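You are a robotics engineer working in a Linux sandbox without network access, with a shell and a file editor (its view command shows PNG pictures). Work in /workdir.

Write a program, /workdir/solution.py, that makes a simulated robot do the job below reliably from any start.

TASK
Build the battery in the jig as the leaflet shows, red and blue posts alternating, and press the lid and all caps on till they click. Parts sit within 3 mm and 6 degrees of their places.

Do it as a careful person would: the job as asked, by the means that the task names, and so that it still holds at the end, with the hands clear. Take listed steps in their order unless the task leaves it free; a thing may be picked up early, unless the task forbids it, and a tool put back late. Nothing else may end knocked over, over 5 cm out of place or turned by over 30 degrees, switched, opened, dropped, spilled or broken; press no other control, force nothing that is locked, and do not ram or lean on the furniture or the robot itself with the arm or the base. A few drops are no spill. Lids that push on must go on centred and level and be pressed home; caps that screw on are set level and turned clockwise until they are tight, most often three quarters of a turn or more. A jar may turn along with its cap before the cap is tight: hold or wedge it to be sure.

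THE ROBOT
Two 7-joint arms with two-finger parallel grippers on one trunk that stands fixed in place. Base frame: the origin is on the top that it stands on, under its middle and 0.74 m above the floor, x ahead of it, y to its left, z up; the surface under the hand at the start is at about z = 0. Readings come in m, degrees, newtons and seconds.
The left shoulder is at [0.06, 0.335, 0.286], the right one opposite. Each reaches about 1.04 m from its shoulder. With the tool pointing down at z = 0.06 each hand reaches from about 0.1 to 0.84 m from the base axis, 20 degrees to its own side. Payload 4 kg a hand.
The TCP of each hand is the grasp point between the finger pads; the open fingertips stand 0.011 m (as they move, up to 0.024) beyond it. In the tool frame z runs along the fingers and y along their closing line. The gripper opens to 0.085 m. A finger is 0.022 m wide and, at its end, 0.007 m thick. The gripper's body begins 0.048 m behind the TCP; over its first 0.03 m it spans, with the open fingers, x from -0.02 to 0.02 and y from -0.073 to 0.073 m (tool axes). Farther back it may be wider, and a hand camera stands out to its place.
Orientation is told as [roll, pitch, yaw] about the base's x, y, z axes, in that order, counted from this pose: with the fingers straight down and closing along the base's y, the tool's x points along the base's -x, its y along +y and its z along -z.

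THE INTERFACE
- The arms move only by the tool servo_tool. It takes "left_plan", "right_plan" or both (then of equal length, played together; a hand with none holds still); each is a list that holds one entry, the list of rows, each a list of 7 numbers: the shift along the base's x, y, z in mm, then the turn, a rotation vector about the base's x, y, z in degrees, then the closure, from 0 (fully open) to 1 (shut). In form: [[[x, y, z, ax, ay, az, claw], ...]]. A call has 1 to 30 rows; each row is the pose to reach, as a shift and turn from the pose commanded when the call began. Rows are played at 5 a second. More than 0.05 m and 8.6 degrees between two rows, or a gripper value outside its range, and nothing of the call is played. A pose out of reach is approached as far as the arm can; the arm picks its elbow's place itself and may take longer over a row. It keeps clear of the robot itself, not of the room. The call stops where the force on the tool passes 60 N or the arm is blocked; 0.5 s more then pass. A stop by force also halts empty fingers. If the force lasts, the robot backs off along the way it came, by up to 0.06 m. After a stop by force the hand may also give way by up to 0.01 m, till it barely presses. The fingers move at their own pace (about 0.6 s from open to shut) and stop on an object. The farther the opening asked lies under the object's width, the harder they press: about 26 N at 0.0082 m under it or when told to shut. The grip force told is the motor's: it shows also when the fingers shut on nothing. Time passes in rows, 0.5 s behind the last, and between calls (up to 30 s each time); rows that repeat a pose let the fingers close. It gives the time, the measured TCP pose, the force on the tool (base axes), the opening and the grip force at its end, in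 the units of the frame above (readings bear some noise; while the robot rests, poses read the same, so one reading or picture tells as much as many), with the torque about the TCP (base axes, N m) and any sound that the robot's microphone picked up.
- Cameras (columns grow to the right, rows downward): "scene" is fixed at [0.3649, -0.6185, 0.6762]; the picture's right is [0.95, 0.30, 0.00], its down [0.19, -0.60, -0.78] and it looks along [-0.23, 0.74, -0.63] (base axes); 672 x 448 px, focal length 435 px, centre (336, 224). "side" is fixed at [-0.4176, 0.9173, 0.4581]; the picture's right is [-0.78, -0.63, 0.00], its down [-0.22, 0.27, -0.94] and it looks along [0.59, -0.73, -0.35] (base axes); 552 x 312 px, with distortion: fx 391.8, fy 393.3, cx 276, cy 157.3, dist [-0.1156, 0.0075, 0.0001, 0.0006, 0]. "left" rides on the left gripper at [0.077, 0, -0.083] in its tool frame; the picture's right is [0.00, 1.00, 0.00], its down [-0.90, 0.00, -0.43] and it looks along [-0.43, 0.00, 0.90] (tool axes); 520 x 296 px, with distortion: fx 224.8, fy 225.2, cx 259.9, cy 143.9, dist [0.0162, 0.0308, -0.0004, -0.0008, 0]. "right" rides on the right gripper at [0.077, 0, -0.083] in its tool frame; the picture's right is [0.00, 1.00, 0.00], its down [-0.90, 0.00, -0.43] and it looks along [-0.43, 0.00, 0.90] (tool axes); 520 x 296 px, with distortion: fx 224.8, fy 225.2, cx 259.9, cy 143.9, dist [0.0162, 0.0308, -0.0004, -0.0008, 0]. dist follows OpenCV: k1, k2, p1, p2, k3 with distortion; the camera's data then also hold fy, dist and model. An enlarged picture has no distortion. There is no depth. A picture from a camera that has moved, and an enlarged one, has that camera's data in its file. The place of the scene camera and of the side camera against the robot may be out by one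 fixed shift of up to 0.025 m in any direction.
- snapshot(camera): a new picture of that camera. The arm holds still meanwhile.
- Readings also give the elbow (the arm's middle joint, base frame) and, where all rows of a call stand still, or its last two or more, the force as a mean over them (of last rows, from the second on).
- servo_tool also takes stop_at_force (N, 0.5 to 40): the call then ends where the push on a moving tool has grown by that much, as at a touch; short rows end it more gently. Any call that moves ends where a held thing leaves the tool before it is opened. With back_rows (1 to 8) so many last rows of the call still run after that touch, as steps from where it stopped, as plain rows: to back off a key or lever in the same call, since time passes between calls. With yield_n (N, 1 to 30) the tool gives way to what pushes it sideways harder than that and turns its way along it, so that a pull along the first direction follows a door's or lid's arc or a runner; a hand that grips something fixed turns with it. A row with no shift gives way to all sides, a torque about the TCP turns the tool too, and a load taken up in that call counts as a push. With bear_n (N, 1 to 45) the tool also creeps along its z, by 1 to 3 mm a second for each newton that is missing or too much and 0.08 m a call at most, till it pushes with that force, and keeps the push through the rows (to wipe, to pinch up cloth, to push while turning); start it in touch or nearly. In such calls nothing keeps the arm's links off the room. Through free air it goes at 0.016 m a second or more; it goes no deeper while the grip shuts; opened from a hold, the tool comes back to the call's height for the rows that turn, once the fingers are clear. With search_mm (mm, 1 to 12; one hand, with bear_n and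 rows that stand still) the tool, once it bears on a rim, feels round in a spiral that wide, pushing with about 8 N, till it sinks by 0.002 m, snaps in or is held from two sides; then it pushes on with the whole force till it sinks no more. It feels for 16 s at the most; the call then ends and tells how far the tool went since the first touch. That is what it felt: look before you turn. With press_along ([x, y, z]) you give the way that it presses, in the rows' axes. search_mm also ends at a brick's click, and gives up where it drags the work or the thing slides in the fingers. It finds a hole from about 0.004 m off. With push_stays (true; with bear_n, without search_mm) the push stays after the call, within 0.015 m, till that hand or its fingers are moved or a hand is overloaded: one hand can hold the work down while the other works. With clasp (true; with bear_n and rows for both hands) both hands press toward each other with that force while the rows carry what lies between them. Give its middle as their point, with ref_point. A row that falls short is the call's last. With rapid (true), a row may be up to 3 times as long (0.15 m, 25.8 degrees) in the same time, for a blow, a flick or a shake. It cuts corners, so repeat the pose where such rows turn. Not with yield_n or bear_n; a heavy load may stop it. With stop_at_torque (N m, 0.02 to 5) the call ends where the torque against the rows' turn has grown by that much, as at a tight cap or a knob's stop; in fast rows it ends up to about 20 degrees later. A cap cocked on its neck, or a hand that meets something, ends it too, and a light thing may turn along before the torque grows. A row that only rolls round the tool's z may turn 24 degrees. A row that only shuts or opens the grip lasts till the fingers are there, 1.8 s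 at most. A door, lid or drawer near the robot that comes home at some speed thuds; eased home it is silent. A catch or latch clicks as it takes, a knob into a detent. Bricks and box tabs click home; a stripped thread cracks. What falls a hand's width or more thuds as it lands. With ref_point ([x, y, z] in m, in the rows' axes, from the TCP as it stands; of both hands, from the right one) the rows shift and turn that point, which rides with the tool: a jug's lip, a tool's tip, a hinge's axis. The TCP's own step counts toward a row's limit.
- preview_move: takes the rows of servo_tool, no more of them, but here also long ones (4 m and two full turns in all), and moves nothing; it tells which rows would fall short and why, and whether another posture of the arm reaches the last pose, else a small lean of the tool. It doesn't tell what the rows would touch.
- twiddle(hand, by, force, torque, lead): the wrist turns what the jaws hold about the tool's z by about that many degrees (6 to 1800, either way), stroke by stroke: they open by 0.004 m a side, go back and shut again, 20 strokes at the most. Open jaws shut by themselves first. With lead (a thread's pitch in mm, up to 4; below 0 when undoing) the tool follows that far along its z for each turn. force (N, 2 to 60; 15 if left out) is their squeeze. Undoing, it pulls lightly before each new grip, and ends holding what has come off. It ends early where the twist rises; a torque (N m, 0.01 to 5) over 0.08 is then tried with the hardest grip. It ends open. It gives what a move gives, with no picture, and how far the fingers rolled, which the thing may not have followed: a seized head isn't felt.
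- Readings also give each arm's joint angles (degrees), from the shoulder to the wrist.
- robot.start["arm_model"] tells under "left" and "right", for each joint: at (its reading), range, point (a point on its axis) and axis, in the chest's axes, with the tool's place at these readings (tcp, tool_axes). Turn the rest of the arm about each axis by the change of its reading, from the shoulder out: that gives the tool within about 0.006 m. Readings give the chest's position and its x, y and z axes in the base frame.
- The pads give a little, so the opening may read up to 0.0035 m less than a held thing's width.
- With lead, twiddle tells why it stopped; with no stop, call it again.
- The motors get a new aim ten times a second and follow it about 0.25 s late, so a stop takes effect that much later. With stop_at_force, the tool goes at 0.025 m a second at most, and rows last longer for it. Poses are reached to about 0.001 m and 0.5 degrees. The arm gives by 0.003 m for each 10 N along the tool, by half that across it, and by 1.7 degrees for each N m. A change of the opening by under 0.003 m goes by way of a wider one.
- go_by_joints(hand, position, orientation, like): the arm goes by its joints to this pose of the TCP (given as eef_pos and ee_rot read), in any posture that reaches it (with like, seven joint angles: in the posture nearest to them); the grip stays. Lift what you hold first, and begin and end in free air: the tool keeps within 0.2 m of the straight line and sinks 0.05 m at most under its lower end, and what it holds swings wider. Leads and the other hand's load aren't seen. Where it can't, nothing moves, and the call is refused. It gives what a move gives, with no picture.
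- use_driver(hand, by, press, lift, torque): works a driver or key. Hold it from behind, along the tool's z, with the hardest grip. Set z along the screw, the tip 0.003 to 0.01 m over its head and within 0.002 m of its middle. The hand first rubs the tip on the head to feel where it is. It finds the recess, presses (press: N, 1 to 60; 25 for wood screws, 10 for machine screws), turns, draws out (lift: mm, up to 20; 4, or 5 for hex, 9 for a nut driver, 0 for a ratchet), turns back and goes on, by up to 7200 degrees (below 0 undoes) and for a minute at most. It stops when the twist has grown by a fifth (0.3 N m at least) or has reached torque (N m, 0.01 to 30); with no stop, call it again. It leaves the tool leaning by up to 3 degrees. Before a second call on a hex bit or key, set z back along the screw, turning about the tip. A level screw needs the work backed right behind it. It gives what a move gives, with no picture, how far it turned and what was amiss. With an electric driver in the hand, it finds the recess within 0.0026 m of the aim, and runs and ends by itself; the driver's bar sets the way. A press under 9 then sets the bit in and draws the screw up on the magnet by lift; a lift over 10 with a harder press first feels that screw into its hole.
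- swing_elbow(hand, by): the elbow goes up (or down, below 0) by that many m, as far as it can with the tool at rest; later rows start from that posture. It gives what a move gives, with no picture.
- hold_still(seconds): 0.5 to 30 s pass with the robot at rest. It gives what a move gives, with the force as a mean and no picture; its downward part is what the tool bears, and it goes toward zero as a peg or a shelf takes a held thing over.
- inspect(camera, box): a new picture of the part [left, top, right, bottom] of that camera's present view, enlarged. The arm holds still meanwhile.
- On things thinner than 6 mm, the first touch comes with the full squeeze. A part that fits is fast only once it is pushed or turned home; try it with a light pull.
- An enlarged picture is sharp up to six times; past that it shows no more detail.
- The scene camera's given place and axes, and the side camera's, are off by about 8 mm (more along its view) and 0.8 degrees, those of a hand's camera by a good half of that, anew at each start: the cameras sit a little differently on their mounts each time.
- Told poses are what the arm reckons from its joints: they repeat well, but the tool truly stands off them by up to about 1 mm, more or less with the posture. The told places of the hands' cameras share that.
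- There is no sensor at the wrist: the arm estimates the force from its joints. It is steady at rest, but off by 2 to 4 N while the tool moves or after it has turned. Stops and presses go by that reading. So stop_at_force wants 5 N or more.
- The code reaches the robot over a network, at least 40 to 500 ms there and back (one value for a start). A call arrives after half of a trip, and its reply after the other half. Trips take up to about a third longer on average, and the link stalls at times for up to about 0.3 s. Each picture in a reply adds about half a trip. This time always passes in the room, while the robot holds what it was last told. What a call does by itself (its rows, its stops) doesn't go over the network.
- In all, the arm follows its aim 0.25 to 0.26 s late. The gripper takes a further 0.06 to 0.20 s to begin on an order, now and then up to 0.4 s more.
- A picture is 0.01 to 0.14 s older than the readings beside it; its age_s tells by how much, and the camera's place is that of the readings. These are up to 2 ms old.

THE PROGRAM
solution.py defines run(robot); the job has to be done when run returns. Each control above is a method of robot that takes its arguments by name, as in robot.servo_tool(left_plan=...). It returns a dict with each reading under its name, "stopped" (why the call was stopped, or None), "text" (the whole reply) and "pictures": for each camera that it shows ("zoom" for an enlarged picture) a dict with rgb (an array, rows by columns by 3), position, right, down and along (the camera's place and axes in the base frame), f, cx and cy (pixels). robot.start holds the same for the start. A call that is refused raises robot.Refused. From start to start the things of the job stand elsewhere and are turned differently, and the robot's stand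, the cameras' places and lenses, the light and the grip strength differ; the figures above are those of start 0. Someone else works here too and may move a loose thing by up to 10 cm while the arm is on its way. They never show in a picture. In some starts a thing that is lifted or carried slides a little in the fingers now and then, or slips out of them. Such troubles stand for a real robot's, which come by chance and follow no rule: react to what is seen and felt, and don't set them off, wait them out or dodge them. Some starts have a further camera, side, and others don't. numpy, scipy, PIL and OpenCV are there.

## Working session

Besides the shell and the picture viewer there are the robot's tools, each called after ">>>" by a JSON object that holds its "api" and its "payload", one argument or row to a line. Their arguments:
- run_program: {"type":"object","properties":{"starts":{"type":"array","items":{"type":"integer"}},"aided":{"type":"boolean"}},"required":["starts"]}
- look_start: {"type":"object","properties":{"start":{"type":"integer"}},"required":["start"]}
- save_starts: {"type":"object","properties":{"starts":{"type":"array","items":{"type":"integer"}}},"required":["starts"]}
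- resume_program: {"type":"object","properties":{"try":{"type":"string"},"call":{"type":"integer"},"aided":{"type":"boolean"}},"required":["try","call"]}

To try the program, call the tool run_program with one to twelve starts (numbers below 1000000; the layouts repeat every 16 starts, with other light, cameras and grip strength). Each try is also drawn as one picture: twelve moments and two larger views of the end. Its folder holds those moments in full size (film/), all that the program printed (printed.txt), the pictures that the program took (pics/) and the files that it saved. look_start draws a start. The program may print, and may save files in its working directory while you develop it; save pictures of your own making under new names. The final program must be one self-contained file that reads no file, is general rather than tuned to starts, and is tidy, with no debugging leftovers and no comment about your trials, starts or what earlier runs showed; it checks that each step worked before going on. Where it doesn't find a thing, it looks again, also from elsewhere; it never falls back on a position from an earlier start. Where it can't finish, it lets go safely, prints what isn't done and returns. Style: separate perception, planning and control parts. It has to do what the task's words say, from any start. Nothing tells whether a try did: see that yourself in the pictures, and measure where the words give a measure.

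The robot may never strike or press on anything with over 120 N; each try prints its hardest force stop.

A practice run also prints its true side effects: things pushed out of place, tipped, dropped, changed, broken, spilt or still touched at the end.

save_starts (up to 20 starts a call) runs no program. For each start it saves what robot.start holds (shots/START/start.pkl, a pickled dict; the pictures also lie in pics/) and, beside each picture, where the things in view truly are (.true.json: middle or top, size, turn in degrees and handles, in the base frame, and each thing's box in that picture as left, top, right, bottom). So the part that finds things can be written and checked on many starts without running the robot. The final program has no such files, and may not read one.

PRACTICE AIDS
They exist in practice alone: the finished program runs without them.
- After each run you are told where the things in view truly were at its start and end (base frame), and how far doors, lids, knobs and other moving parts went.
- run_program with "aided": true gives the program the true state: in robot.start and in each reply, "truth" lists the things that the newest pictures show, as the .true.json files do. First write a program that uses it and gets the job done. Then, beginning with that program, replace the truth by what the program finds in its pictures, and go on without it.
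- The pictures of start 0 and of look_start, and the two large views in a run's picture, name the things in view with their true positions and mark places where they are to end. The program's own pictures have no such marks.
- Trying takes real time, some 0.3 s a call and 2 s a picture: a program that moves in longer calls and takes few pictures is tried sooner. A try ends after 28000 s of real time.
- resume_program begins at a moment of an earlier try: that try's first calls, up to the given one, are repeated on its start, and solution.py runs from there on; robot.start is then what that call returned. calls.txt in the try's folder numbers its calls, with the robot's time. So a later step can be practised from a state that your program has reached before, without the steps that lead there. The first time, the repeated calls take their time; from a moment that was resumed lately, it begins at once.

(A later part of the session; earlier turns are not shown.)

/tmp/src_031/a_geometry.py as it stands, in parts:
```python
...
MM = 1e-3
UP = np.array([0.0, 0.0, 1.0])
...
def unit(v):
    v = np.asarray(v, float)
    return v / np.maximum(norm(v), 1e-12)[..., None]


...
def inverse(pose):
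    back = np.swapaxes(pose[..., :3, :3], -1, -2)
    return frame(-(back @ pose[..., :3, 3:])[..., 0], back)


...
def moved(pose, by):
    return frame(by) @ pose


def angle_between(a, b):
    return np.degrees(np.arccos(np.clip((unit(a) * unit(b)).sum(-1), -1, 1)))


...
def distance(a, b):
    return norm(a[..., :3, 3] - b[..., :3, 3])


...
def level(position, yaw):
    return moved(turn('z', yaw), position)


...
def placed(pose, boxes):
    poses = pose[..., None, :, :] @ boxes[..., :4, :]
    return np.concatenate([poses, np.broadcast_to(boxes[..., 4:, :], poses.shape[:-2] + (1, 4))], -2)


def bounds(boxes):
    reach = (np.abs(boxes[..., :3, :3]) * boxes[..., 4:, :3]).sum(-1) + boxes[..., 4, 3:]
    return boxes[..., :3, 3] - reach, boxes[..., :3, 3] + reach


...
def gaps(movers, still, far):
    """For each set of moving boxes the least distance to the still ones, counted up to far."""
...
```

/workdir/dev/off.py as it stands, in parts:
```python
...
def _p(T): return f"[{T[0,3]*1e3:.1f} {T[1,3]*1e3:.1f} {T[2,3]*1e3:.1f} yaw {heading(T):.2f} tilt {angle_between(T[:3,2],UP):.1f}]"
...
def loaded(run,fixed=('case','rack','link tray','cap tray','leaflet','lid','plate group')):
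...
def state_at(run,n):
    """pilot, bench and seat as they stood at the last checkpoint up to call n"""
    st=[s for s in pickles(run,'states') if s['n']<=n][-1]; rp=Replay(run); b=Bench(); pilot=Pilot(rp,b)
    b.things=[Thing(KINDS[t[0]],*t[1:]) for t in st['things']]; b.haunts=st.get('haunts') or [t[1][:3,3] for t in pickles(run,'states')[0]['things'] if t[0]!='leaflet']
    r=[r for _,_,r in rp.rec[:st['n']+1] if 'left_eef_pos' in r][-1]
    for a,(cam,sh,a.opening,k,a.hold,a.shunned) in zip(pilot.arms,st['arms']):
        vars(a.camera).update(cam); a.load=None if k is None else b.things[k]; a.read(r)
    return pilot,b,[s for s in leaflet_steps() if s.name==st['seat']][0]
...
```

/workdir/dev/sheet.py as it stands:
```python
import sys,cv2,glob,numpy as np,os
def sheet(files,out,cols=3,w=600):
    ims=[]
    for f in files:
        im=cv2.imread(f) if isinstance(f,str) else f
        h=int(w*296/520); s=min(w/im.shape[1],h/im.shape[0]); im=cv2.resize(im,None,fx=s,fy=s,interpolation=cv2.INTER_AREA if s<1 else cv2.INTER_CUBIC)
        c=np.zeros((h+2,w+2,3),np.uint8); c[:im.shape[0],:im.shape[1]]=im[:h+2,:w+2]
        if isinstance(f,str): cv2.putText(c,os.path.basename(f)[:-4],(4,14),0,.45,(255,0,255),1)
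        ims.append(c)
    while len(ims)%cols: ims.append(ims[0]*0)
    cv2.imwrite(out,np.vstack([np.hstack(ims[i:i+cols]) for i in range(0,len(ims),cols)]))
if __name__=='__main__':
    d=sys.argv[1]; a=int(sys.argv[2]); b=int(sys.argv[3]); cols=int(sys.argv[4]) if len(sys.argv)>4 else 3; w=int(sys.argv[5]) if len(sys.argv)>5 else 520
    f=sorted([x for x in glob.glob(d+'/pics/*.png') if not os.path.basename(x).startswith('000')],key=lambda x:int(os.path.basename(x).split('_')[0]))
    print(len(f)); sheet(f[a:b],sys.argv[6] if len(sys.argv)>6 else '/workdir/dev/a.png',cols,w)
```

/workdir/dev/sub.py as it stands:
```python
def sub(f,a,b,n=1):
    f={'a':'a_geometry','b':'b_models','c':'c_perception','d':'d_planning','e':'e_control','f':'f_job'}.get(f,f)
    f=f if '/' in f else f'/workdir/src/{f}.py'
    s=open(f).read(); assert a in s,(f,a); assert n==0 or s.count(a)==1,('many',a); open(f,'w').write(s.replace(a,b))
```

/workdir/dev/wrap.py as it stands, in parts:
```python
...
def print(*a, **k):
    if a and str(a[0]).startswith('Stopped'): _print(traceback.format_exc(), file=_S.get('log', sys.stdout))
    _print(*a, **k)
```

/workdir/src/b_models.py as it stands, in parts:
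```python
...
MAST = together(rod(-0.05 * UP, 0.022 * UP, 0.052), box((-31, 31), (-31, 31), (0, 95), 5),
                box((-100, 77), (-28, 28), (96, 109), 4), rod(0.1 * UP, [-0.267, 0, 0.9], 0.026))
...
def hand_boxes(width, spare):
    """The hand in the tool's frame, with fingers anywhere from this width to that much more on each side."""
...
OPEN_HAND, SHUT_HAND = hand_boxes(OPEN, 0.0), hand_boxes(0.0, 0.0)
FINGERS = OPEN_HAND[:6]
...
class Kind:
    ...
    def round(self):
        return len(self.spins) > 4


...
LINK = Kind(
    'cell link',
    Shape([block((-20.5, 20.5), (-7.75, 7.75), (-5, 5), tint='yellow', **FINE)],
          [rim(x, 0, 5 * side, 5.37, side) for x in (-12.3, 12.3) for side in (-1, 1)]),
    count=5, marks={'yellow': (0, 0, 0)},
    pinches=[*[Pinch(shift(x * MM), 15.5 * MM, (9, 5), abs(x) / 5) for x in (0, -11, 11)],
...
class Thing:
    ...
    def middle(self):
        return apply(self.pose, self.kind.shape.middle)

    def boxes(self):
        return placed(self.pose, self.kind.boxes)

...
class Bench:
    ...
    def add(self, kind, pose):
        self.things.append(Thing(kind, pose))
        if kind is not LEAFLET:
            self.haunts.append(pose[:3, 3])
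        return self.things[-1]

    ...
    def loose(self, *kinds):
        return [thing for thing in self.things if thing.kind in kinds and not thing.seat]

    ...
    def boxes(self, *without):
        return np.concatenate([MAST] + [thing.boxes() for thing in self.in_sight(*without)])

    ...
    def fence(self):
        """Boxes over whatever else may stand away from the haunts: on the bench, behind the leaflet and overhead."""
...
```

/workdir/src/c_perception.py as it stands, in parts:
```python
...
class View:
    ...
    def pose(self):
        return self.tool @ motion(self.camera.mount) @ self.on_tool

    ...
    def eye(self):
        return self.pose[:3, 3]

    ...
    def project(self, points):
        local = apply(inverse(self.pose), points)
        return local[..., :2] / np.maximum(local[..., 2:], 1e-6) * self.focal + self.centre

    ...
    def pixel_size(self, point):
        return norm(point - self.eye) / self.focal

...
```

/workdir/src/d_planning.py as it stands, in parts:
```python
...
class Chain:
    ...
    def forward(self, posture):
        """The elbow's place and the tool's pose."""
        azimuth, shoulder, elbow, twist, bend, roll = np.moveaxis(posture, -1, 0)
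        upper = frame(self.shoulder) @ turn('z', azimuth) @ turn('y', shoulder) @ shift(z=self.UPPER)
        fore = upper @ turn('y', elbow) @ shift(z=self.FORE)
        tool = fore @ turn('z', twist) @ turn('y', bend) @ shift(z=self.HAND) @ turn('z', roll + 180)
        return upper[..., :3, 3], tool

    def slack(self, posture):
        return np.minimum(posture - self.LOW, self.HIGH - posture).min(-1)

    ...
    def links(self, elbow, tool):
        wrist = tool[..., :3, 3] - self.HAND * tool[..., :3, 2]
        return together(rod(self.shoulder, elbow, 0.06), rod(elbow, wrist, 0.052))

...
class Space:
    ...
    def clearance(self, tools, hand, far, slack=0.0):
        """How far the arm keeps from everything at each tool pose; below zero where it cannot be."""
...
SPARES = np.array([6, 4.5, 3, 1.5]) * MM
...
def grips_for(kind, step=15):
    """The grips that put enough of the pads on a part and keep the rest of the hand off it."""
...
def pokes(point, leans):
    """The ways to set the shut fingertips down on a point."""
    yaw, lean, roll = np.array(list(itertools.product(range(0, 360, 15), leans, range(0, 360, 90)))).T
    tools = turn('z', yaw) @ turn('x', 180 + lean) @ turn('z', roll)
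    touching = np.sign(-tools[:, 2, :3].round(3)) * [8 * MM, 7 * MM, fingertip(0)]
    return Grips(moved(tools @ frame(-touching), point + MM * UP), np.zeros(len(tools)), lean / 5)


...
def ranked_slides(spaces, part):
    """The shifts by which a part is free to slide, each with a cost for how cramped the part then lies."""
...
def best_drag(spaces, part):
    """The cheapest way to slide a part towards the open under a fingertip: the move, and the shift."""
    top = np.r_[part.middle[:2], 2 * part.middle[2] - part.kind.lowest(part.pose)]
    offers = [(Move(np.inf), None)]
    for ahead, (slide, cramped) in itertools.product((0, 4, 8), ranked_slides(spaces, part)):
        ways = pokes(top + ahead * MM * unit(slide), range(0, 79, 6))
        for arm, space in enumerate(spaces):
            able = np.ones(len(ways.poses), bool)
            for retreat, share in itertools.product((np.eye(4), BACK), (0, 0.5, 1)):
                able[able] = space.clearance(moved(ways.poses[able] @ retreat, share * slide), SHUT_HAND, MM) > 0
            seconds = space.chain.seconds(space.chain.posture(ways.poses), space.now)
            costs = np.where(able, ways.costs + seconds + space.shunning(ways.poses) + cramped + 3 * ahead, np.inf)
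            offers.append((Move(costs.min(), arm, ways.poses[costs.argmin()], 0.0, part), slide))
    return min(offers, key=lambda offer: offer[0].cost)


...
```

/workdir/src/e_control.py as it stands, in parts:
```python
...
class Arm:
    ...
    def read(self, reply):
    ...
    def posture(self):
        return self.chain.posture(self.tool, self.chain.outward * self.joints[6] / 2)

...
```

View /workdir/runs/035_start92/film.png

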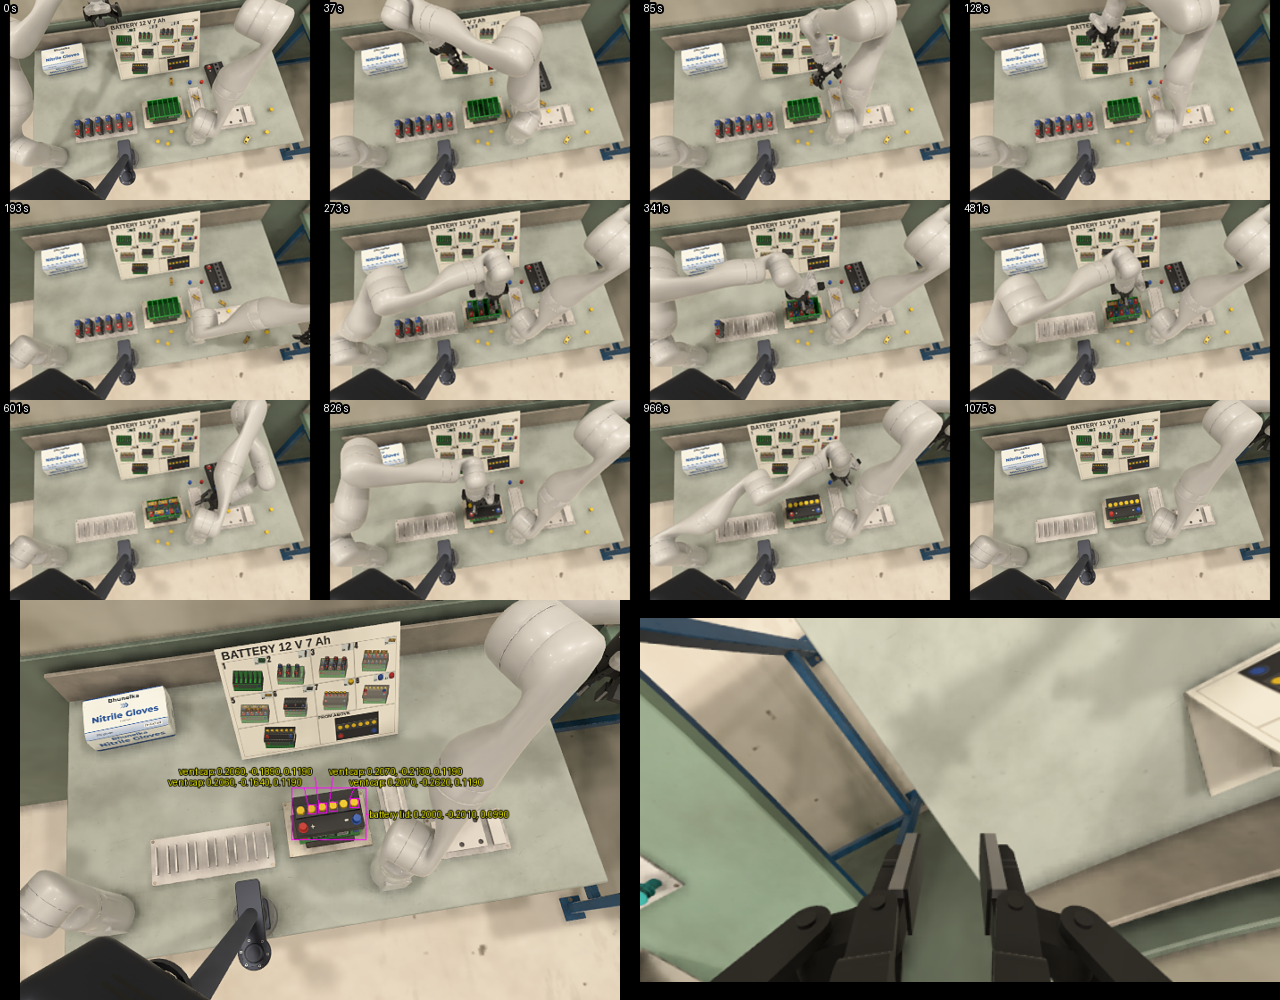

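View /workdir/runs/035_start94/film.png

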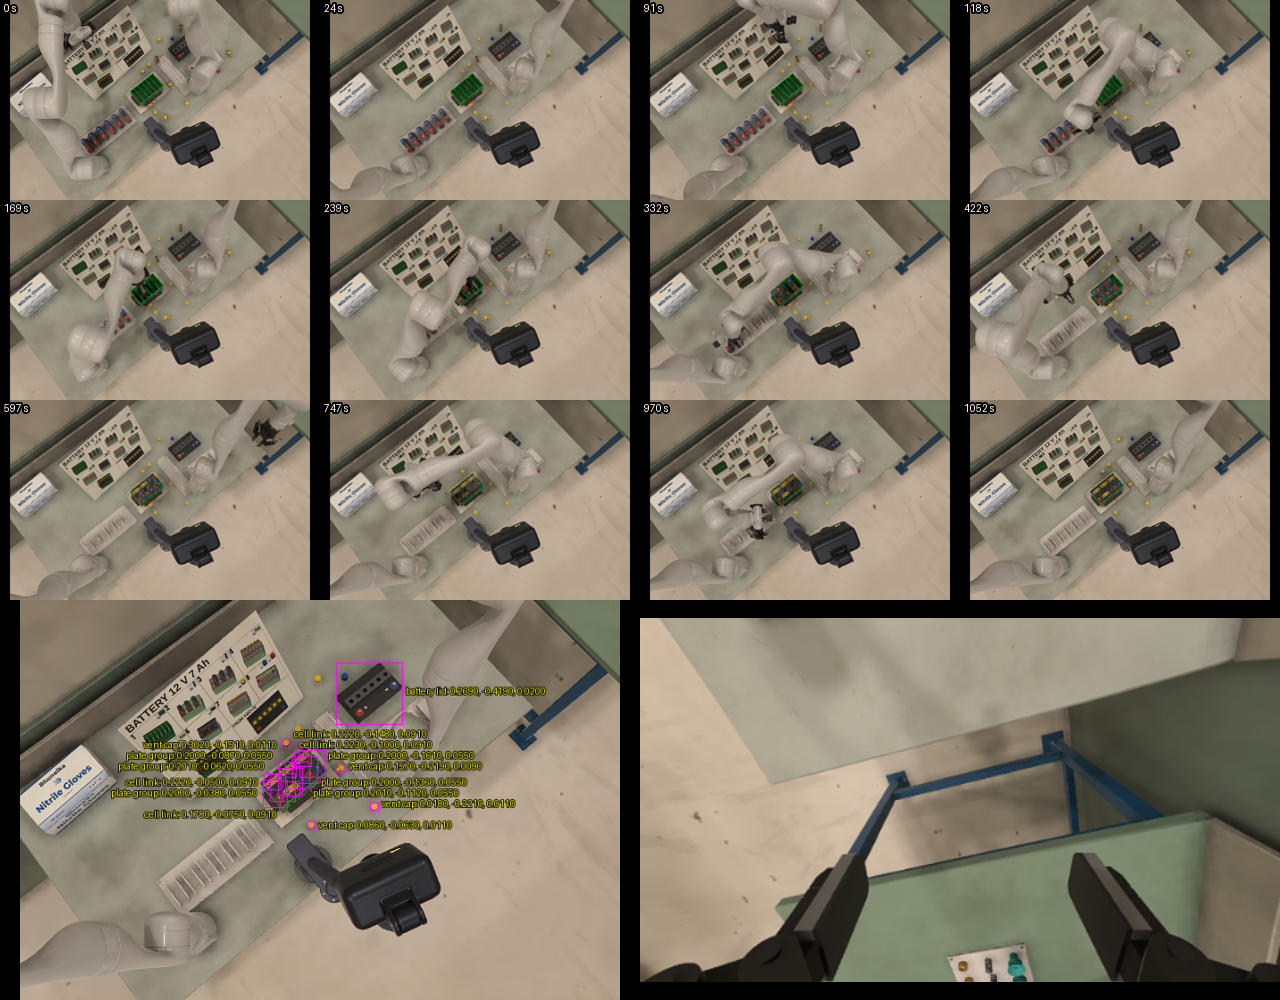

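```bash
cd /workdir && awk '/advance cell link 1-2/{f=1} f' runs/035_start91/log.txt | grep  "take\|TROUBLE\|add\|find_small\|DONE" | cut -c1-170 | head -30; echo; awk '/advance cell link 5-6/{f=1} f' runs/035_start94/log.txt | grep  "take\|TROUBLE\|add\|find_small\|DONE\|refit  cell\|set_fing" | cut -c1-170 | head -24; cat dev/off.py
```

```text
833s #312 take right cell link [333.8 269.6 5.0 yaw -52.2 tilt 0.0] w 16 lean 0 in tool [-0.   0.  20.8]
859s #321 __init__ TROUBLE a cell link has slipped out of the fingers 
882s #335 find_small yellow [336. 272.   5.] views [331, 333, 335] cell link [336.3 271.7 2.6 yaw 121.0 tilt 179.1] 0.90 cpu 1.7
882s #335 add cell link [336.3 271.7 5.0 yaw 121.0 tilt 180.0] 
882s #335 take right cell link [336.3 271.7 5.0 yaw 121.0 tilt 180.0] w 16 lean 0 in tool [ 0.   0.  20.8]
907s #348 fill DONE cell link 1-2 clicks 0 cpu 6.8
907s #348 take right cell link [47.6 174.3 5.0 yaw -139.7 tilt 0.0] w 16 lean 0 in tool [ 0.   0.  20.8]
931s #361 fill DONE cell link 3-4 clicks 0 cpu 1.1
931s #361 take right cell link [90.9 119.1 5.0 yaw -156.9 tilt 180.0] w 16 lean 0 in tool [ 0.  -0.  20.8]
958s #374 fill DONE cell link 5-6 clicks 0 cpu 1.0
958s #374 take right cell link [296.6 332.8 5.0 yaw -20.6 tilt 180.0] w 16 lean 0 in tool [ 0.  -0.  20.8]
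983s #387 fill DONE cell link 2-3 clicks 0 cpu 1.3
983s #387 take right cell link [56.6 232.9 5.0 yaw 179.5 tilt 180.0] w 41 lean 15 in tool [ 0.   0.  21.2]
1006s #390 __init__ TROUBLE a cell link is not where it was 
1019s #396 find_small yellow [193. 265.  12.] views [] none 
1025s #398 find_small yellow [171. 284.  12.] views [398] none 
1036s #404 find_small yellow [ 70. 276.  12.] views [400, 402, 404] cell link [68.6 282.7 4.2 yaw 179.0 tilt 176.9] 0.96 cpu 1.2
1036s #404 add cell link [68.6 282.7 5.0 yaw 179.0 tilt 180.0] 

495s #251 take left cell link [31.1 -86.5 5.0 yaw 55.0 tilt 180.0] w 16 lean 15 in tool [ 0.   0.  23.3]
510s #256   refit  cell link sup 0.91 [32.3 -85.7 4.9 yaw 55.4 tilt 179.9] moved [ 1.2  0.8 -0.1] [ 0.1  0.1 -0.4] 
515s #258 set_fingers 0.0 -> 0.0 F [-1.0, 0.9, 1.5] 
516s #259 set_fingers 27.5 -> 28.0 F [-1.1, 1.5, 1.7] 
516s #259 __init__ TROUBLE a cell link has gone 
528s #267 find_small yellow [179. -17.  12.] views [] none 
584s #312 find_small yellow [164. -43.  33.] views [] none 
584s #312 find_small yellow [181. -31.  67.] views [] none 
584s #312 find_small yellow [196. -91.  14.] views [] none 
584s #312 take right cell link [86.9 -586.5 5.0 yaw -17.5 tilt 0.0] w 16 lean 15 in tool [ 0.   0.  23.3]
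605s #317   refit  cell link sup 0.88 [87.0 -586.5 5.0 yaw -17.7 tilt 0.1] moved [ 0.1 -0.  -0. ] [-0.1  0.1  0.2] 
610s #319 set_fingers 0.0 -> 16.0 F [-0.6, -1.2, 0.7] 
624s #327 set_fingers 25.0 -> 25.3 F [0.8, -0.7, -0.4] 
626s #329   refit  cell link sup 0.82 [223.2 -147.7 90.7 yaw 90.2 tilt 0.3] moved [ 0.3  0.6 -3.3] [ 0.   0.3 -0.1] 
626s #329 fill DONE cell link 5-6 clicks 0 cpu 12.1
626s #329 take left cell link [133.0 -66.5 10.9 yaw 90.1 tilt 180.0] w 41 lean 0 in tool [-4.  -0.  21.2]
648s #335   refit  cell link sup 1.00 [134.0 -66.7 11.5 yaw 90.1 tilt 179.7] moved [ 1.  -0.1  0.5] [0.  0.3 0. ] 
653s #337 set_fingers 0.0 -> 40.8 F [0.9, -1.5, -0.9] 
666s #343 set_fingers 49.8 -> 50.0 F [0.7, 1.1, -0.6] 
667s #345   refit  cell link sup 1.00 [278.9 72.9 4.5 yaw 135.1 tilt 179.8] moved [-1.1 -0.6 -0.5] [-0.  -0.2 -0.1] 
667s #345 take right cell link [278.9 72.9 5.0 yaw 135.1 tilt 180.0] w 16 lean 0 in tool [ 0.   0.  20.8]
682s #350   refit  cell link sup 1.00 [279.4 73.7 5.0 yaw 135.1 tilt 179.8] moved [ 0.5  0.8 -0. ] [-0.   0.2 -0. ] 
686s #352 set_fingers 0.0 -> 16.0 F [-0.2, 1.1, 0.7] 
698s #359 set_fingers 25.0 -> 25.3 F [0.2, 1.1, -0.4] 
# offline helpers on top of the final modules
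import sys,os,pickle,time,glob,json
sys.path.insert(0,'/workdir/dev')
for _f in sorted(glob.glob('/workdir/src/*.py')): exec(compile(open(_f).read(),_f,'exec'))
from sheet import sheet
np.set_printoptions(precision=4,suppress=True,linewidth=170)
NONE=np.zeros((0,5,4))
def old_views(run):
    ps=pickle.load(open(f'/workdir/runs/{run}/pics.pkl','rb')); cams={}; out=[]
    for p in ps:
        if p['cam'] not in('left','right'): continue
        tool=p['tool'] if 'tool' in p else frame(p['read'][p['cam']+'_eef_pos'],Rotation.from_euler('xyz',p['read'][p['cam']+'_ee_rot'],degrees=True).as_matrix()@np.diag([-1.,1,-1]))
        w=p['read'][p['cam']+'_grip_width'] if 'read' in p else .085
        c=cams.setdefault(p['cam'],Camera(p,tool)); v=View(p,c,tool,placed(tool,hand_boxes(w,0.)[:6])); v.tag=p['tag']; v.tool=tool; v.width=w; out.append(v)
    return out,cams
def overlay(v,items,scale=2,boxes=NONE):
    im=cv2.resize(v.rgb[...,::-1],None,fx=scale,fy=scale,interpolation=cv2.INTER_CUBIC)
    for sh,T in items:
        P,O,m=match_edges(sh,T,v,boxes,.6*MM); px=v.pixel_size(T[:3,3])
        for p,k in zip(v.project(P),m):
            cv2.circle(im,tuple(np.round(((p+.5)*scale-.5)*8).astype(int)),9,(255,255,0) if abs(k)<max(.3*MM,1.2*px) else (255,0,255),-1,cv2.LINE_AA,3)
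    return im
def records(run):
    out=[]
    with open(f'/workdir/runs/{run}/rec.pkl','rb') as f:
        while True:
            try: out.append(pickle.load(f))
            except Exception: return out
def decode(r): return dict(r,pictures={k:dict(p,rgb=cv2.imdecode(p['rgb'],1)) for k,p in r['pictures'].items()})
class Replay:
    class Refused(Exception): pass
    def __init__(s,run): s.rec=records(run); s.start=decode(s.rec[0][2]); s.i=0
    def __getattr__(s,name):
        def call(**kw):
            s.i+=1; n,k,r=s.rec[s.i]; assert n==name,(s.i,n,name)
            if 'refused' in r: raise s.Refused(r['refused'])
            return decode(r)
        return call
def rec_views(run):
    """all views of a run, with the logged mounts"""
    rp=Replay(run); bench=Bench(); pilot=Pilot(rp,bench); vs=[]
    for i,(n,kw,r) in enumerate(rp.rec):
        if 'left_eef_pos' in r:
            for a in pilot.arms: a.read(r)
        if n=='inspect':
            a=pilot.arms[kw['camera']=='right']
            v=View(decode(r)['pictures']['zoom'],a.camera,a.tool,np.concatenate([a.body(len(FINGERS)),pilot.other(a).body()])); v.n=i; v.tool=a.tool; v.width=a.width; v.wide=kw['box'][2]-kw['box'][0]>=519; vs.append(v)
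    for l in open(f'/workdir/runs/{run}/log.txt'):
        if ' calibrate [' in l:
            for a,m in zip(pilot.arms,eval(l[l.index('['):l.rindex(']')+1].replace('array','np.array'))): a.camera.mount=m*1e-3
    return vs,pilot,bench
def _p(T): return f"[{T[0,3]*1e3:.1f} {T[1,3]*1e3:.1f} {T[2,3]*1e3:.1f} yaw {heading(T):.2f} tilt {angle_between(T[:3,2],UP):.1f}]"
def calibrated(run):
    """views of an old survey run, calibrated (cached)"""
    vs,pilot,bench=rec_views(run); cams=[a.camera for a in pilot.arms]; fn=f'/workdir/runs/{run}/cal.pkl'
    for c in cams: balance_colours([v for v in vs if v.wide and v.camera is c][:9])
    if not os.path.exists(fn):
        W=[v for v in vs if v.wide]
        for c in cams: c.mount=np.zeros(6); mount_by_fingers([v for v in W if v.camera is c],W[0].width)
        f=find_case(W)
        for reach in (0.008,0.003): f=fit(CASE.shape,level(f.pose[:3,3]*[1,1,0],heading(f.pose)),vs,np.concatenate([MAST,placed(f.pose,CASE.boxes[-5:])]),reach,ON_BENCH,cameras=cams)
        pickle.dump((f.pose,[c.mount for c in cams]),open(fn,'wb'))
    pose,ms=pickle.load(open(fn,'rb'))
    for c,m in zip(cams,ms): c.mount=m
    bench.add(CASE,pose); return vs,pilot,bench
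def tri(obs):
    A=np.zeros((3,3));b=np.zeros(3)
    for v,uv in obs:
        d=v.rays(np.array([uv],float))[0];M=np.eye(3)-np.outer(d,d);A+=M;b+=M@v.eye
    X=np.linalg.solve(A,b); return X,[round(float(norm(v.project(X)-uv)),1) for v,uv in obs]
KINDS={k.name:k for k in [CASE,RACK_SLOT,LINK_TRAY,CAP_TRAY,LEAFLET]+PARTS}
def loaded(run,fixed=('case','rack','link tray','cap tray','leaflet','lid','plate group')):
    import re
    vs,pilot,bench=rec_views(run)
    for a in pilot.arms: balance_colours([v for v in vs if v.wide and v.camera is a.camera][:9])
    for a in re.findall(r' add (.*?) \[(\S+) (\S+) (\S+) yaw (\S+) tilt (\S+)\]',open(f'/workdir/runs/{run}/log.txt').read()):
        if a[0] in fixed: bench.add(KINDS[a[0]],level(np.array(a[1:4],float)*1e-3,float(a[4])))
    if run.startswith('012'):
        fn=f'/workdir/runs/{run}/cal.pkl'; case=bench.all(CASE)[0]
        if not os.path.exists(fn):
            R=records(run)
            for a in pilot.arms: mount_by_fingers([v for v in vs if v.wide and v.camera is a.camera][:9],vs[0].width)
            Scout(pilot,bench).calibrate(case,[v for v in vs if R[v.n][1]['box'][2]-R[v.n][1]['box'][0]>190]); print(_p(case.pose))
            pickle.dump((case.pose,[a.camera.mount for a in pilot.arms]),open(fn,'wb'))
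        case.pose,ms=pickle.load(open(fn,'rb'))
        for a,m in zip(pilot.arms,ms): a.camera.mount=m
    return {v.n:v for v in vs},pilot,bench
def crop(im,v,point,r=130,scale=2):
    c=np.clip(v.project(point)*scale,[r*1.75,r],np.array(im.shape[1::-1])-[r*1.75,r]).astype(int); w=int(r*1.75)
    im=im[c[1]-r:c[1]+r,c[0]-w:c[0]+w].copy(); cv2.putText(im,str(v.n),(4,20),0,.7,(255,0,255),2); return im
def pickles(run,name):
    out=[]
    with open(f'/workdir/runs/{run}/{name}.pkl','rb') as f:
        while True:
            try: out.append(pickle.load(f))
            except Exception: return out
def state_at(run,n):
    """pilot, bench and seat as they stood at the last checkpoint up to call n"""
    st=[s for s in pickles(run,'states') if s['n']<=n][-1]; rp=Replay(run); b=Bench(); pilot=Pilot(rp,b)
    b.things=[Thing(KINDS[t[0]],*t[1:]) for t in st['things']]; b.haunts=st.get('haunts') or [t[1][:3,3] for t in pickles(run,'states')[0]['things'] if t[0]!='leaflet']
    r=[r for _,_,r in rp.rec[:st['n']+1] if 'left_eef_pos' in r][-1]
    for a,(cam,sh,a.opening,k,a.hold,a.shunned) in zip(pilot.arms,st['arms']):
        vars(a.camera).update(cam); a.load=None if k is None else b.things[k]; a.read(r)
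    return pilot,b,[s for s in leaflet_steps() if s.name==st['seat']][0]
def refits(run):
    V,pilot,_=loaded(run)
    for n,i,held,things,a,k,r in pickles(run,'fits'):
        b=Bench(); b.things=[Thing(KINDS[t[0]],*t[1:]) for t in things]; yield V[n],b,b.things[i],held,a,k,r
def marks(v,b,th,pose,tag=''):
    P,_,m=match_edges(th.kind.shape,pose,v,b.screens(th),.6*MM,b.backdrop(th.kind,th)); im=v.rgb[...,::-1].copy()
    for p,k in zip(v.project(P),m): cv2.circle(im,tuple(np.round(p).astype(int)),1,(255,255,0) if abs(k)<max(.55*MM,1.2*v.pixel_size(th.middle)) else (255,0,255),-1)
    cv2.putText(im,f'{tag} {v.n}',(4,20),0,.6,(255,0,255),2); return im
```

```bash
cd /workdir && cat > dev/t41.py <<'E'
from off import *
from off import _p
ims=[]
for run,P,lo in (('035_start94',np.array([.03,-.021,.005]),255),('035_start91',np.array([.068,.281,.005]),389)):
    V,pilot,b=loaded(run)
    c=[]
    for n,v in V.items():
        if n<lo: continue
        uv=v.project(P); h,w=v.rgb.shape[:2]
        if 10<uv[0]<w-10 and 10<uv[1]<h-10: c.append((v.pixel_size(P),n))
    for _,n in sorted(c)[:6 if '94' in run else 3]:
        v=V[n]; uv=v.project(P); r=int(0.06/v.pixel_size(P)); im=cv2.copyMakeBorder(v.rgb[...,::-1],2*r,2*r,2*r,2*r,0)
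        u,w=(uv+2*r).astype(int); im=cv2.resize(im[w-r:w+r,u-int(1.4*r):u+int(1.4*r)],(420,300),interpolation=cv2.INTER_CUBIC); cv2.circle(im,(210,150),4,(255,0,255),1); cv2.putText(im,f'{n} eye {v.eye.round(2)}',(4,20),0,.5,(255,0,255),1); ims.append(im)
sheet(ims,'dev/o.png',3,420)
E
python3 dev/t41.py
```

```text
(no output)
```

View /workdir/dev/o.png

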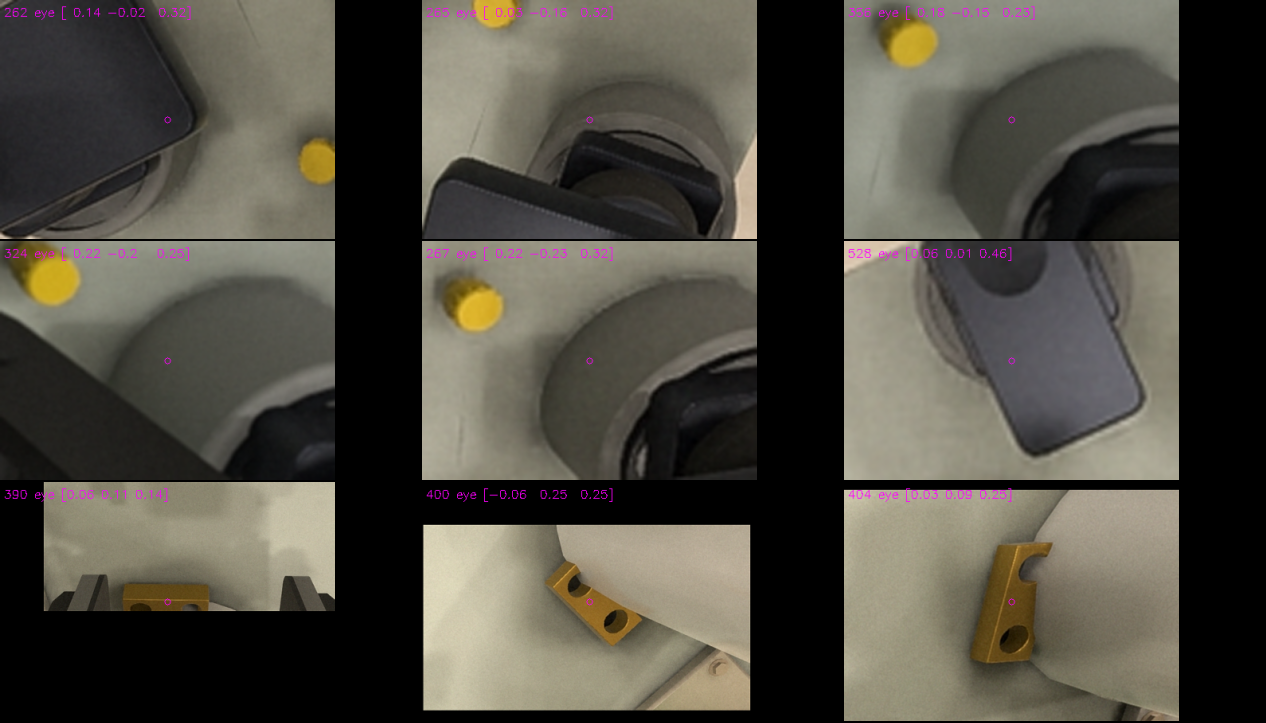

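```bash
cd /workdir && cat > dev/t42.py <<'E'
from off import *
from off import _p
pilot,b,seat=state_at('035_start91',404)
part=b.loose(LINK)
part=part[0] if part else b.add(LINK,level(np.array([68.6,282.7,5])*MM,179))
print(_p(part.pose), [a.chain.shoulder for a in pilot.arms])
spaces=pilot.spaces(part)
print([(s.round(2).tolist(),round(c)) for s,c in ranked_slides(spaces,part)])
top=np.r_[part.middle[:2],.010]; W=pokes(top,range(0,79,6))
for sp in spaces:
    cl=sp.clearance(W.poses,SHUT_HAND,5*MM); print((cl>0).sum(), cl.max())
    H=placed(W.poses,SHUT_HAND)
    ok=(sp.chain.slack(sp.chain.posture(W.poses))>0); print('slack',ok.sum()); ok&=bounds(H)[0][...,2].min(1)>0; print('floor',ok.sum())
    print('leans',np.unique(W.costs[ok]*5))
    for name,ob in [('mast',MAST),('col0',spaces[0].chain.column),('guard',sp.chain.guard),('fence',b.fence())]+[(t.kind.name,t.boxes()) for t in b.things if t is not part and distance(t.pose,part.pose)<.25]:
        print('  ',name,(ok&(gaps(H,ob,MM)>0)).sum(),end='')
    print()
    L=sp.chain.links(sp.chain.forward(sp.chain.posture(W.poses))[0],W.poses); print('links',(ok&(gaps(L,sp.obstacles,MM)>0)).sum())
E
python3 dev/t42.py; tail -22 runs/035_start91/log.txt | cut -c1-200
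```

```text
[68.6 282.7 5.0 yaw 179.00 tilt 0.0] [array([0.06  , 0.33  , 0.2859]), array([ 0.06  , -0.33  ,  0.2859])]
[([0.04, 0.0, 0.0], 17), ([-0.04, 0.0, 0.0], 22), ([-0.04, -0.01, 0.0], 18), ([-0.03, -0.02, 0.0], 14), ([-0.03, -0.03, 0.0], -3), ([-0.02, -0.03, 0.0], -8), ([-0.01, -0.04, 0.0], -10), ([-0.0, -0.04, 0.0], -10), ([0.01, -0.04, 0.0], -9), ([0.02, -0.03, 0.0], 8), ([0.03, -0.03, 0.0], 10), ([0.03, -0.02, 0.0], 12), ([0.04, -0.01, 0.0], 14)]
0 -0.003906283090450123
slack 462
floor 146
leans [42. 48. 54. 60. 66.]
   mast 127   col0 0   guard 0   fence 146   case 70   plate group 136   plate group 106   plate group 90   plate group 94   plate group 124   rack 141   rack 146   rack 146   cell link 87   cell link 138   cell link 125   plate group 88   cell link 121
links 118
0 -0.003906283090450123
slack 830
floor 709
leans [ 0.  6. 12. 18. 24. 30. 36. 42. 48. 54. 60. 66.]
   mast 709   col0 0   guard 709   fence 709   case 584   plate group 701   plate group 667   plate group 627   plate group 648   plate group 687   rack 709   rack 709   rack 709   cell link 619   cell link 702   cell link 687   plate group 607   cell link 679
links 284
    t = time.process_time(); r = old(*a, **k); m = show(r, *a, **k)
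                                 ~~~^^^^^^^^^
  File "solution.py", line 2060, in fill
    if not any(self.attempt(self.advance) for _ in range(self.STEPS)):
           ~~~^^^^^^^^^^^^^^^^^^^^^^^^^^^^^^^^^^^^^^^^^^^^^^^^^^^^^^^
  File "solution.py", line 2060, in <genexpr>
    if not any(self.attempt(self.advance) for _ in range(self.STEPS)):
               ~~~~~~~~~~~~^^^^^^^^^^^^^^
  File "solution.py", line 2065, in attempt
    return step(*arguments)
  File "solution.py", line 2327, in new
    return old(*a, **k)
  File "solution.py", line 2087, in advance
    return filled or self.fetch()
                     ~~~~~~~~~~^^
  File "solution.py", line 2112, in fetch
    raise Hopeless(f'no hand gets at a {self.kind.name}')
<run_path>.Hopeless: no hand gets at a cell link

1059s #407   swing_elbow right [-42.8, 20.9, 26.3, 74.3, -9.0, 86.7, 97.9]
1059s #407 go right [290.2 -728.3 350.0 yaw 29.7 tilt 179.8] q [-43  21  26  74  -9  87  98] 
1059s #407 END cpu 239
```

```bash
cd /workdir && cat > dev/t42.py <<'E'
from off import *
from off import _p
pilot,b,seat=state_at('035_start91',404)
part=b.loose(LINK)
part=part[0] if part else b.add(LINK,level(np.array([68.6,282.7,5])*MM,179))
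spaces=pilot.spaces(part); G=grips_for(LINK,5)
T=(part.pose@LINK.spins[:,None]@G.poses).reshape(-1,4,4); Wd=np.tile(G.widths,4)
for sp in spaces:
    ok=(T[:,2,2]<-.2)&(sp.chain.slack(sp.chain.posture(T))>0); t=T[ok]; H=placed(t,hand_boxes(Wd[ok],SPARES[-1]))
    L=sp.chain.links(sp.chain.forward(sp.chain.posture(t))[0],t)
    cols=dict(floor=bounds(H)[0][...,2].min(1),**{f'col{i}':gaps(H,spaces[0].chain.column[[i]],9*MM) for i in range(4)},all=gaps(H,sp.obstacles,9*MM),guard=gaps(H,sp.chain.guard,9*MM),links=gaps(L,sp.obstacles,9*MM))
    M=np.array(list(cols.values())).T; print(list(cols))
    for k in np.argsort(-M.min(1))[:5]: print((M[k]*1e3).round(1), Wd[ok][k], round(angle_between(t[k,:3,2],-UP)), (inverse(t[k])@part.pose)[:3,3].round(4))
E
python3 dev/t42.py
```

```text
['floor', 'col0', 'col1', 'col2', 'col3', 'all', 'guard', 'links']
[-2.7 -3.   4.7  9.   0.1  9.  -3.   9. ] 0.041 45 [0.     0.     0.0232]
[-2.7 -3.   4.7  9.   0.1  9.  -3.   9. ] 0.041 45 [0.     0.     0.0232]
[-3.4 -2.3  4.9  9.   0.9  9.  -2.3  9. ] 0.041 50 [ 0.     -0.      0.0232]
[-3.4 -2.3  4.9  9.   0.9  9.  -2.3  9. ] 0.041 50 [ 0.     -0.      0.0232]
[-1.9 -3.7  4.5  9.  -0.6  9.  -3.7  9. ] 0.041 40 [0.     0.     0.0232]
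['floor', 'col0', 'col1', 'col2', 'col3', 'all', 'guard', 'links']
[ -3.    0.8 -14.7   9.    4.  -14.7   9.    9. ] 0.041 20 [-0.008   0.      0.0212]
[ -3.    0.8 -14.7   9.    4.  -14.7   9.    9. ] 0.041 20 [-0.008   0.      0.0212]
[ -5.7 -11.8 -14.2   9.    9.  -14.7   9.    9. ] 0.0155 35 [-0.017   0.      0.0316]
[ -5.7 -11.8 -14.2   9.    9.  -14.7   9.    9. ] 0.0155 35 [-0.017   0.      0.0316]
[ -5.4  -0.1 -15.6   9.    3.2 -15.6   9.    9. ] 0.041 20 [-0.008   0.      0.0187]
```

```bash
cd /workdir && python3 - <<'E'
exec(open('dev/sub.py').read())
sub('d',"""    for ahead, (slide, cramped) in itertools.product((0, 4, 8), ranked_slides(spaces, part)):
        ways = pokes(top + ahead * MM * unit(slide), range(0, 79, 6))
        for arm, space in enumerate(spaces):
            able = np.ones(len(ways.poses), bool)
""","""    for ahead, (slide, cramped) in itertools.product(range(0, 17, 4), ranked_slides(spaces, part)):
        ways = pokes(top + ahead * MM * unit(slide), range(0, 79, 6))
        sunk = placed(moved(ways.poses, -5 * MM * UP), SHUT_HAND[:len(FINGERS)])
        for arm, space in enumerate(spaces):
            able = gaps(sunk, part.boxes(), MM) < -MM
""")
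E
cat > dev/t43.py <<'E'
from off import *
from off import _p
pilot,b,seat=state_at('035_start91',404)
part=b.loose(LINK)
part=part[0] if part else b.add(LINK,level(np.array([68.6,282.7,5])*MM,179))
spaces=pilot.spaces(part); t=time.time()
m,s=best_drag(spaces,part); print(m,s,time.time()-t)
E
python3 dev/t43.py; grep -n "^def gaps" -B2 -A40 src/a_geometry.py
```

```text
Move(cost=np.float64(49.92065211103531), arm=1, tool=array([[ 0.433 , -0.866 , -0.25  ,  0.067 ],
       [-0.75  , -0.5   ,  0.433 ,  0.2628],
       [-0.5   , -0.    , -0.866 ,  0.0359],
       [ 0.    ,  0.    ,  0.    ,  1.    ]]), width=0.0, part=Thing(kind=Kind(name='cell link', shape=<off.Shape object at 0x7f4a44ac1260>, boxes=array([[[1.    , 0.    , 0.    , 0.    ],
        [0.    , 1.    , 0.    , 0.    ],
        [0.    , 0.    , 1.    , 0.    ],
        [0.    , 0.    , 0.    , 1.    ],
        [0.0205, 0.0077, 0.005 , 0.    ]]]), count=5, marks={'yellow': (0, 0, 0)}, pinches=[Pinch(pose=array([[1., 0., 0., 0.],
       [0., 1., 0., 0.],
       [0., 0., 1., 0.],
       [0., 0., 0., 1.]]), width=0.0155, patch=(9, 5), cost=0.0), Pinch(pose=array([[ 1.   ,  0.   ,  0.   , -0.011],
       [ 0.   ,  1.   ,  0.   ,  0.   ],
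       [ 0.   ,  0.   ,  1.   ,  0.   ],
       [ 0.   ,  0.   ,  0.   ,  1.   ]]), width=0.0155, patch=(9, 5), cost=2.2), Pinch(pose=array([[1.   , 0.   , 0.   , 0.011],
       [0.   , 1.   , 0.   , 0.   ],
       [0.   , 0.   , 1.   , 0.   ],
       [0.   , 0.   , 0.   , 1.   ]]), width=0.0155, patch=(9, 5), cost=2.2), Pinch(pose=array([[ 1.,  0.,  0.,  0.],
       [ 0.,  0., -1.,  0.],
       [ 0.,  1.,  0.,  0.],
       [ 0.,  0.,  0.,  1.]]), width=0.01, patch=(7, 7.5), cost=1), Pinch(pose=array([[ 0., -1.,  0.,  0.],
       [ 1.,  0.,  0.,  0.],
       [ 0.,  0.,  1.,  0.],
       [ 0.,  0.,  0.,  1.]]), width=0.041, patch=(7.5, 5), cost=3)], spins=array([[[ 1.,  0.,  0.,  0.],
        [ 0.,  1.,  0.,  0.],
        [ 0.,  0.,  1.,  0.],
        [ 0.,  0.,  0.,  1.]],

       [[ 1.,  0.,  0.,  0.],
        [ 0., -1., -0.,  0.],
        [ 0.,  0., -1.,  0.],
        [ 0.,  0.,  0.,  1.]],

       [[-1.,  0.,  0.,  0.],
        [ 0.,  1.,  0.,  0.],
        [-0.,  0., -1.,  0.],
        [ 0.,  0.,  0.,  1.]],

       [[-1., -0.,  0.,  0.],
        [ 0., -1.,  0.,  0.],
        [ 0.,  0.,  1.,  0.],
        [ 0.,  0.,  0.,  1.]]]), rests=[array([[1.   , 0.   , 0.   , 0.   ],
       [0.   , 1.   , 0.   , 0.   ],
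       [0.   , 0.   , 1.   , 0.005],
       [0.   , 0.   , 0.   , 1.   ]]), array([[ 1.    ,  0.    ,  0.    ,  0.    ],
       [ 0.    ,  0.    , -1.    ,  0.    ],
       [ 0.    ,  1.    ,  0.    ,  0.0077],
       [ 0.    ,  0.    ,  0.    ,  1.    ]])], rise=0.018, press=0.0, button=None), pose=array([[-0.9998, -0.0175,  0.    ,  0.0686],
       [ 0.0175, -0.9998,  0.    ,  0.2827],
       [ 0.    ,  0.    ,  1.    ,  0.005 ],
       [ 0.    ,  0.    ,  0.    ,  1.    ]]), seat=None)) [-0.0104 -0.0386  0.    ] 9.244241952896118
173-
174-
175:def gaps(movers, still, far):
176-    """For each set of moving boxes the least distance to the still ones, counted up to far."""
177-    least = np.full(len(movers), far)
178-    if len(movers) and len(still):
179-        (low, high), (still_low, still_high) = bounds(movers), bounds(still)
180-        near = True
181-        for axis in range(3):
182-            near &= low[..., axis, None] - far < still_high[:, axis]
183-            near &= high[..., axis, None] + far > still_low[:, axis]
184-        pairs = np.argwhere(near)
185-        for first in range(0, len(pairs), 4000):
186-            n, k, m = pairs[first:first + 4000].T
187-            np.minimum.at(least, n, box_gaps(movers[n, k], still[m]))
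188-    return least
189-
190-
191-def blocked(points, eyes, boxes, grow=0.0):
192-    """For each box and each point, whether the box lies between the point and its eye."""
193-    way = eyes - np.atleast_2d(points)
194-    start = (points + 2 * MM * unit(way) - boxes[:, None, :3, 3]) @ boxes[:, :3, :3]
195-    way = way @ boxes[:, :3, :3] + 1e-12
196-    half = boxes[:, 4:, :3] + boxes[:, 4:, 3:] + grow
197-    a, b = (-half - start) / way, (half - start) / way
198-    enter, leave = np.minimum(a, b).max(-1), np.maximum(a, b).min(-1)
199-    off_axis = np.abs(start[..., 0] * way[..., 1] - start[..., 1] * way[..., 0]) / norm(way[..., :2])
200-    girth = norm(boxes[:, 4:, :2]) + boxes[:, 4:, 3] + grow
201-    return (enter < leave) & (leave > 0) & (enter < 1) & (off_axis < girth)
202-
203-
204-class Solid:
205-    """A convex piece of a thing, with sample points along its edges."""
206-
207-    def __init__(self, vertices, tint=None, spacing=1.5 * MM, creases=True):
208-        hull = ConvexHull(vertices)
209-        self.vertices, self.tint = np.asarray(vertices)[hull.vertices], tint
210-        self.planes = np.unique(hull.equations.round(7), axis=0)
211-        rows = []
212-        for face, neighbours in enumerate(hull.neighbors):
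213-            for k, other in enumerate(neighbours):
214-                first, second = hull.equations[face, :3], hull.equations[other, :3]
215-                if other < face or first @ second > 0.99999 or spacing is None:
```

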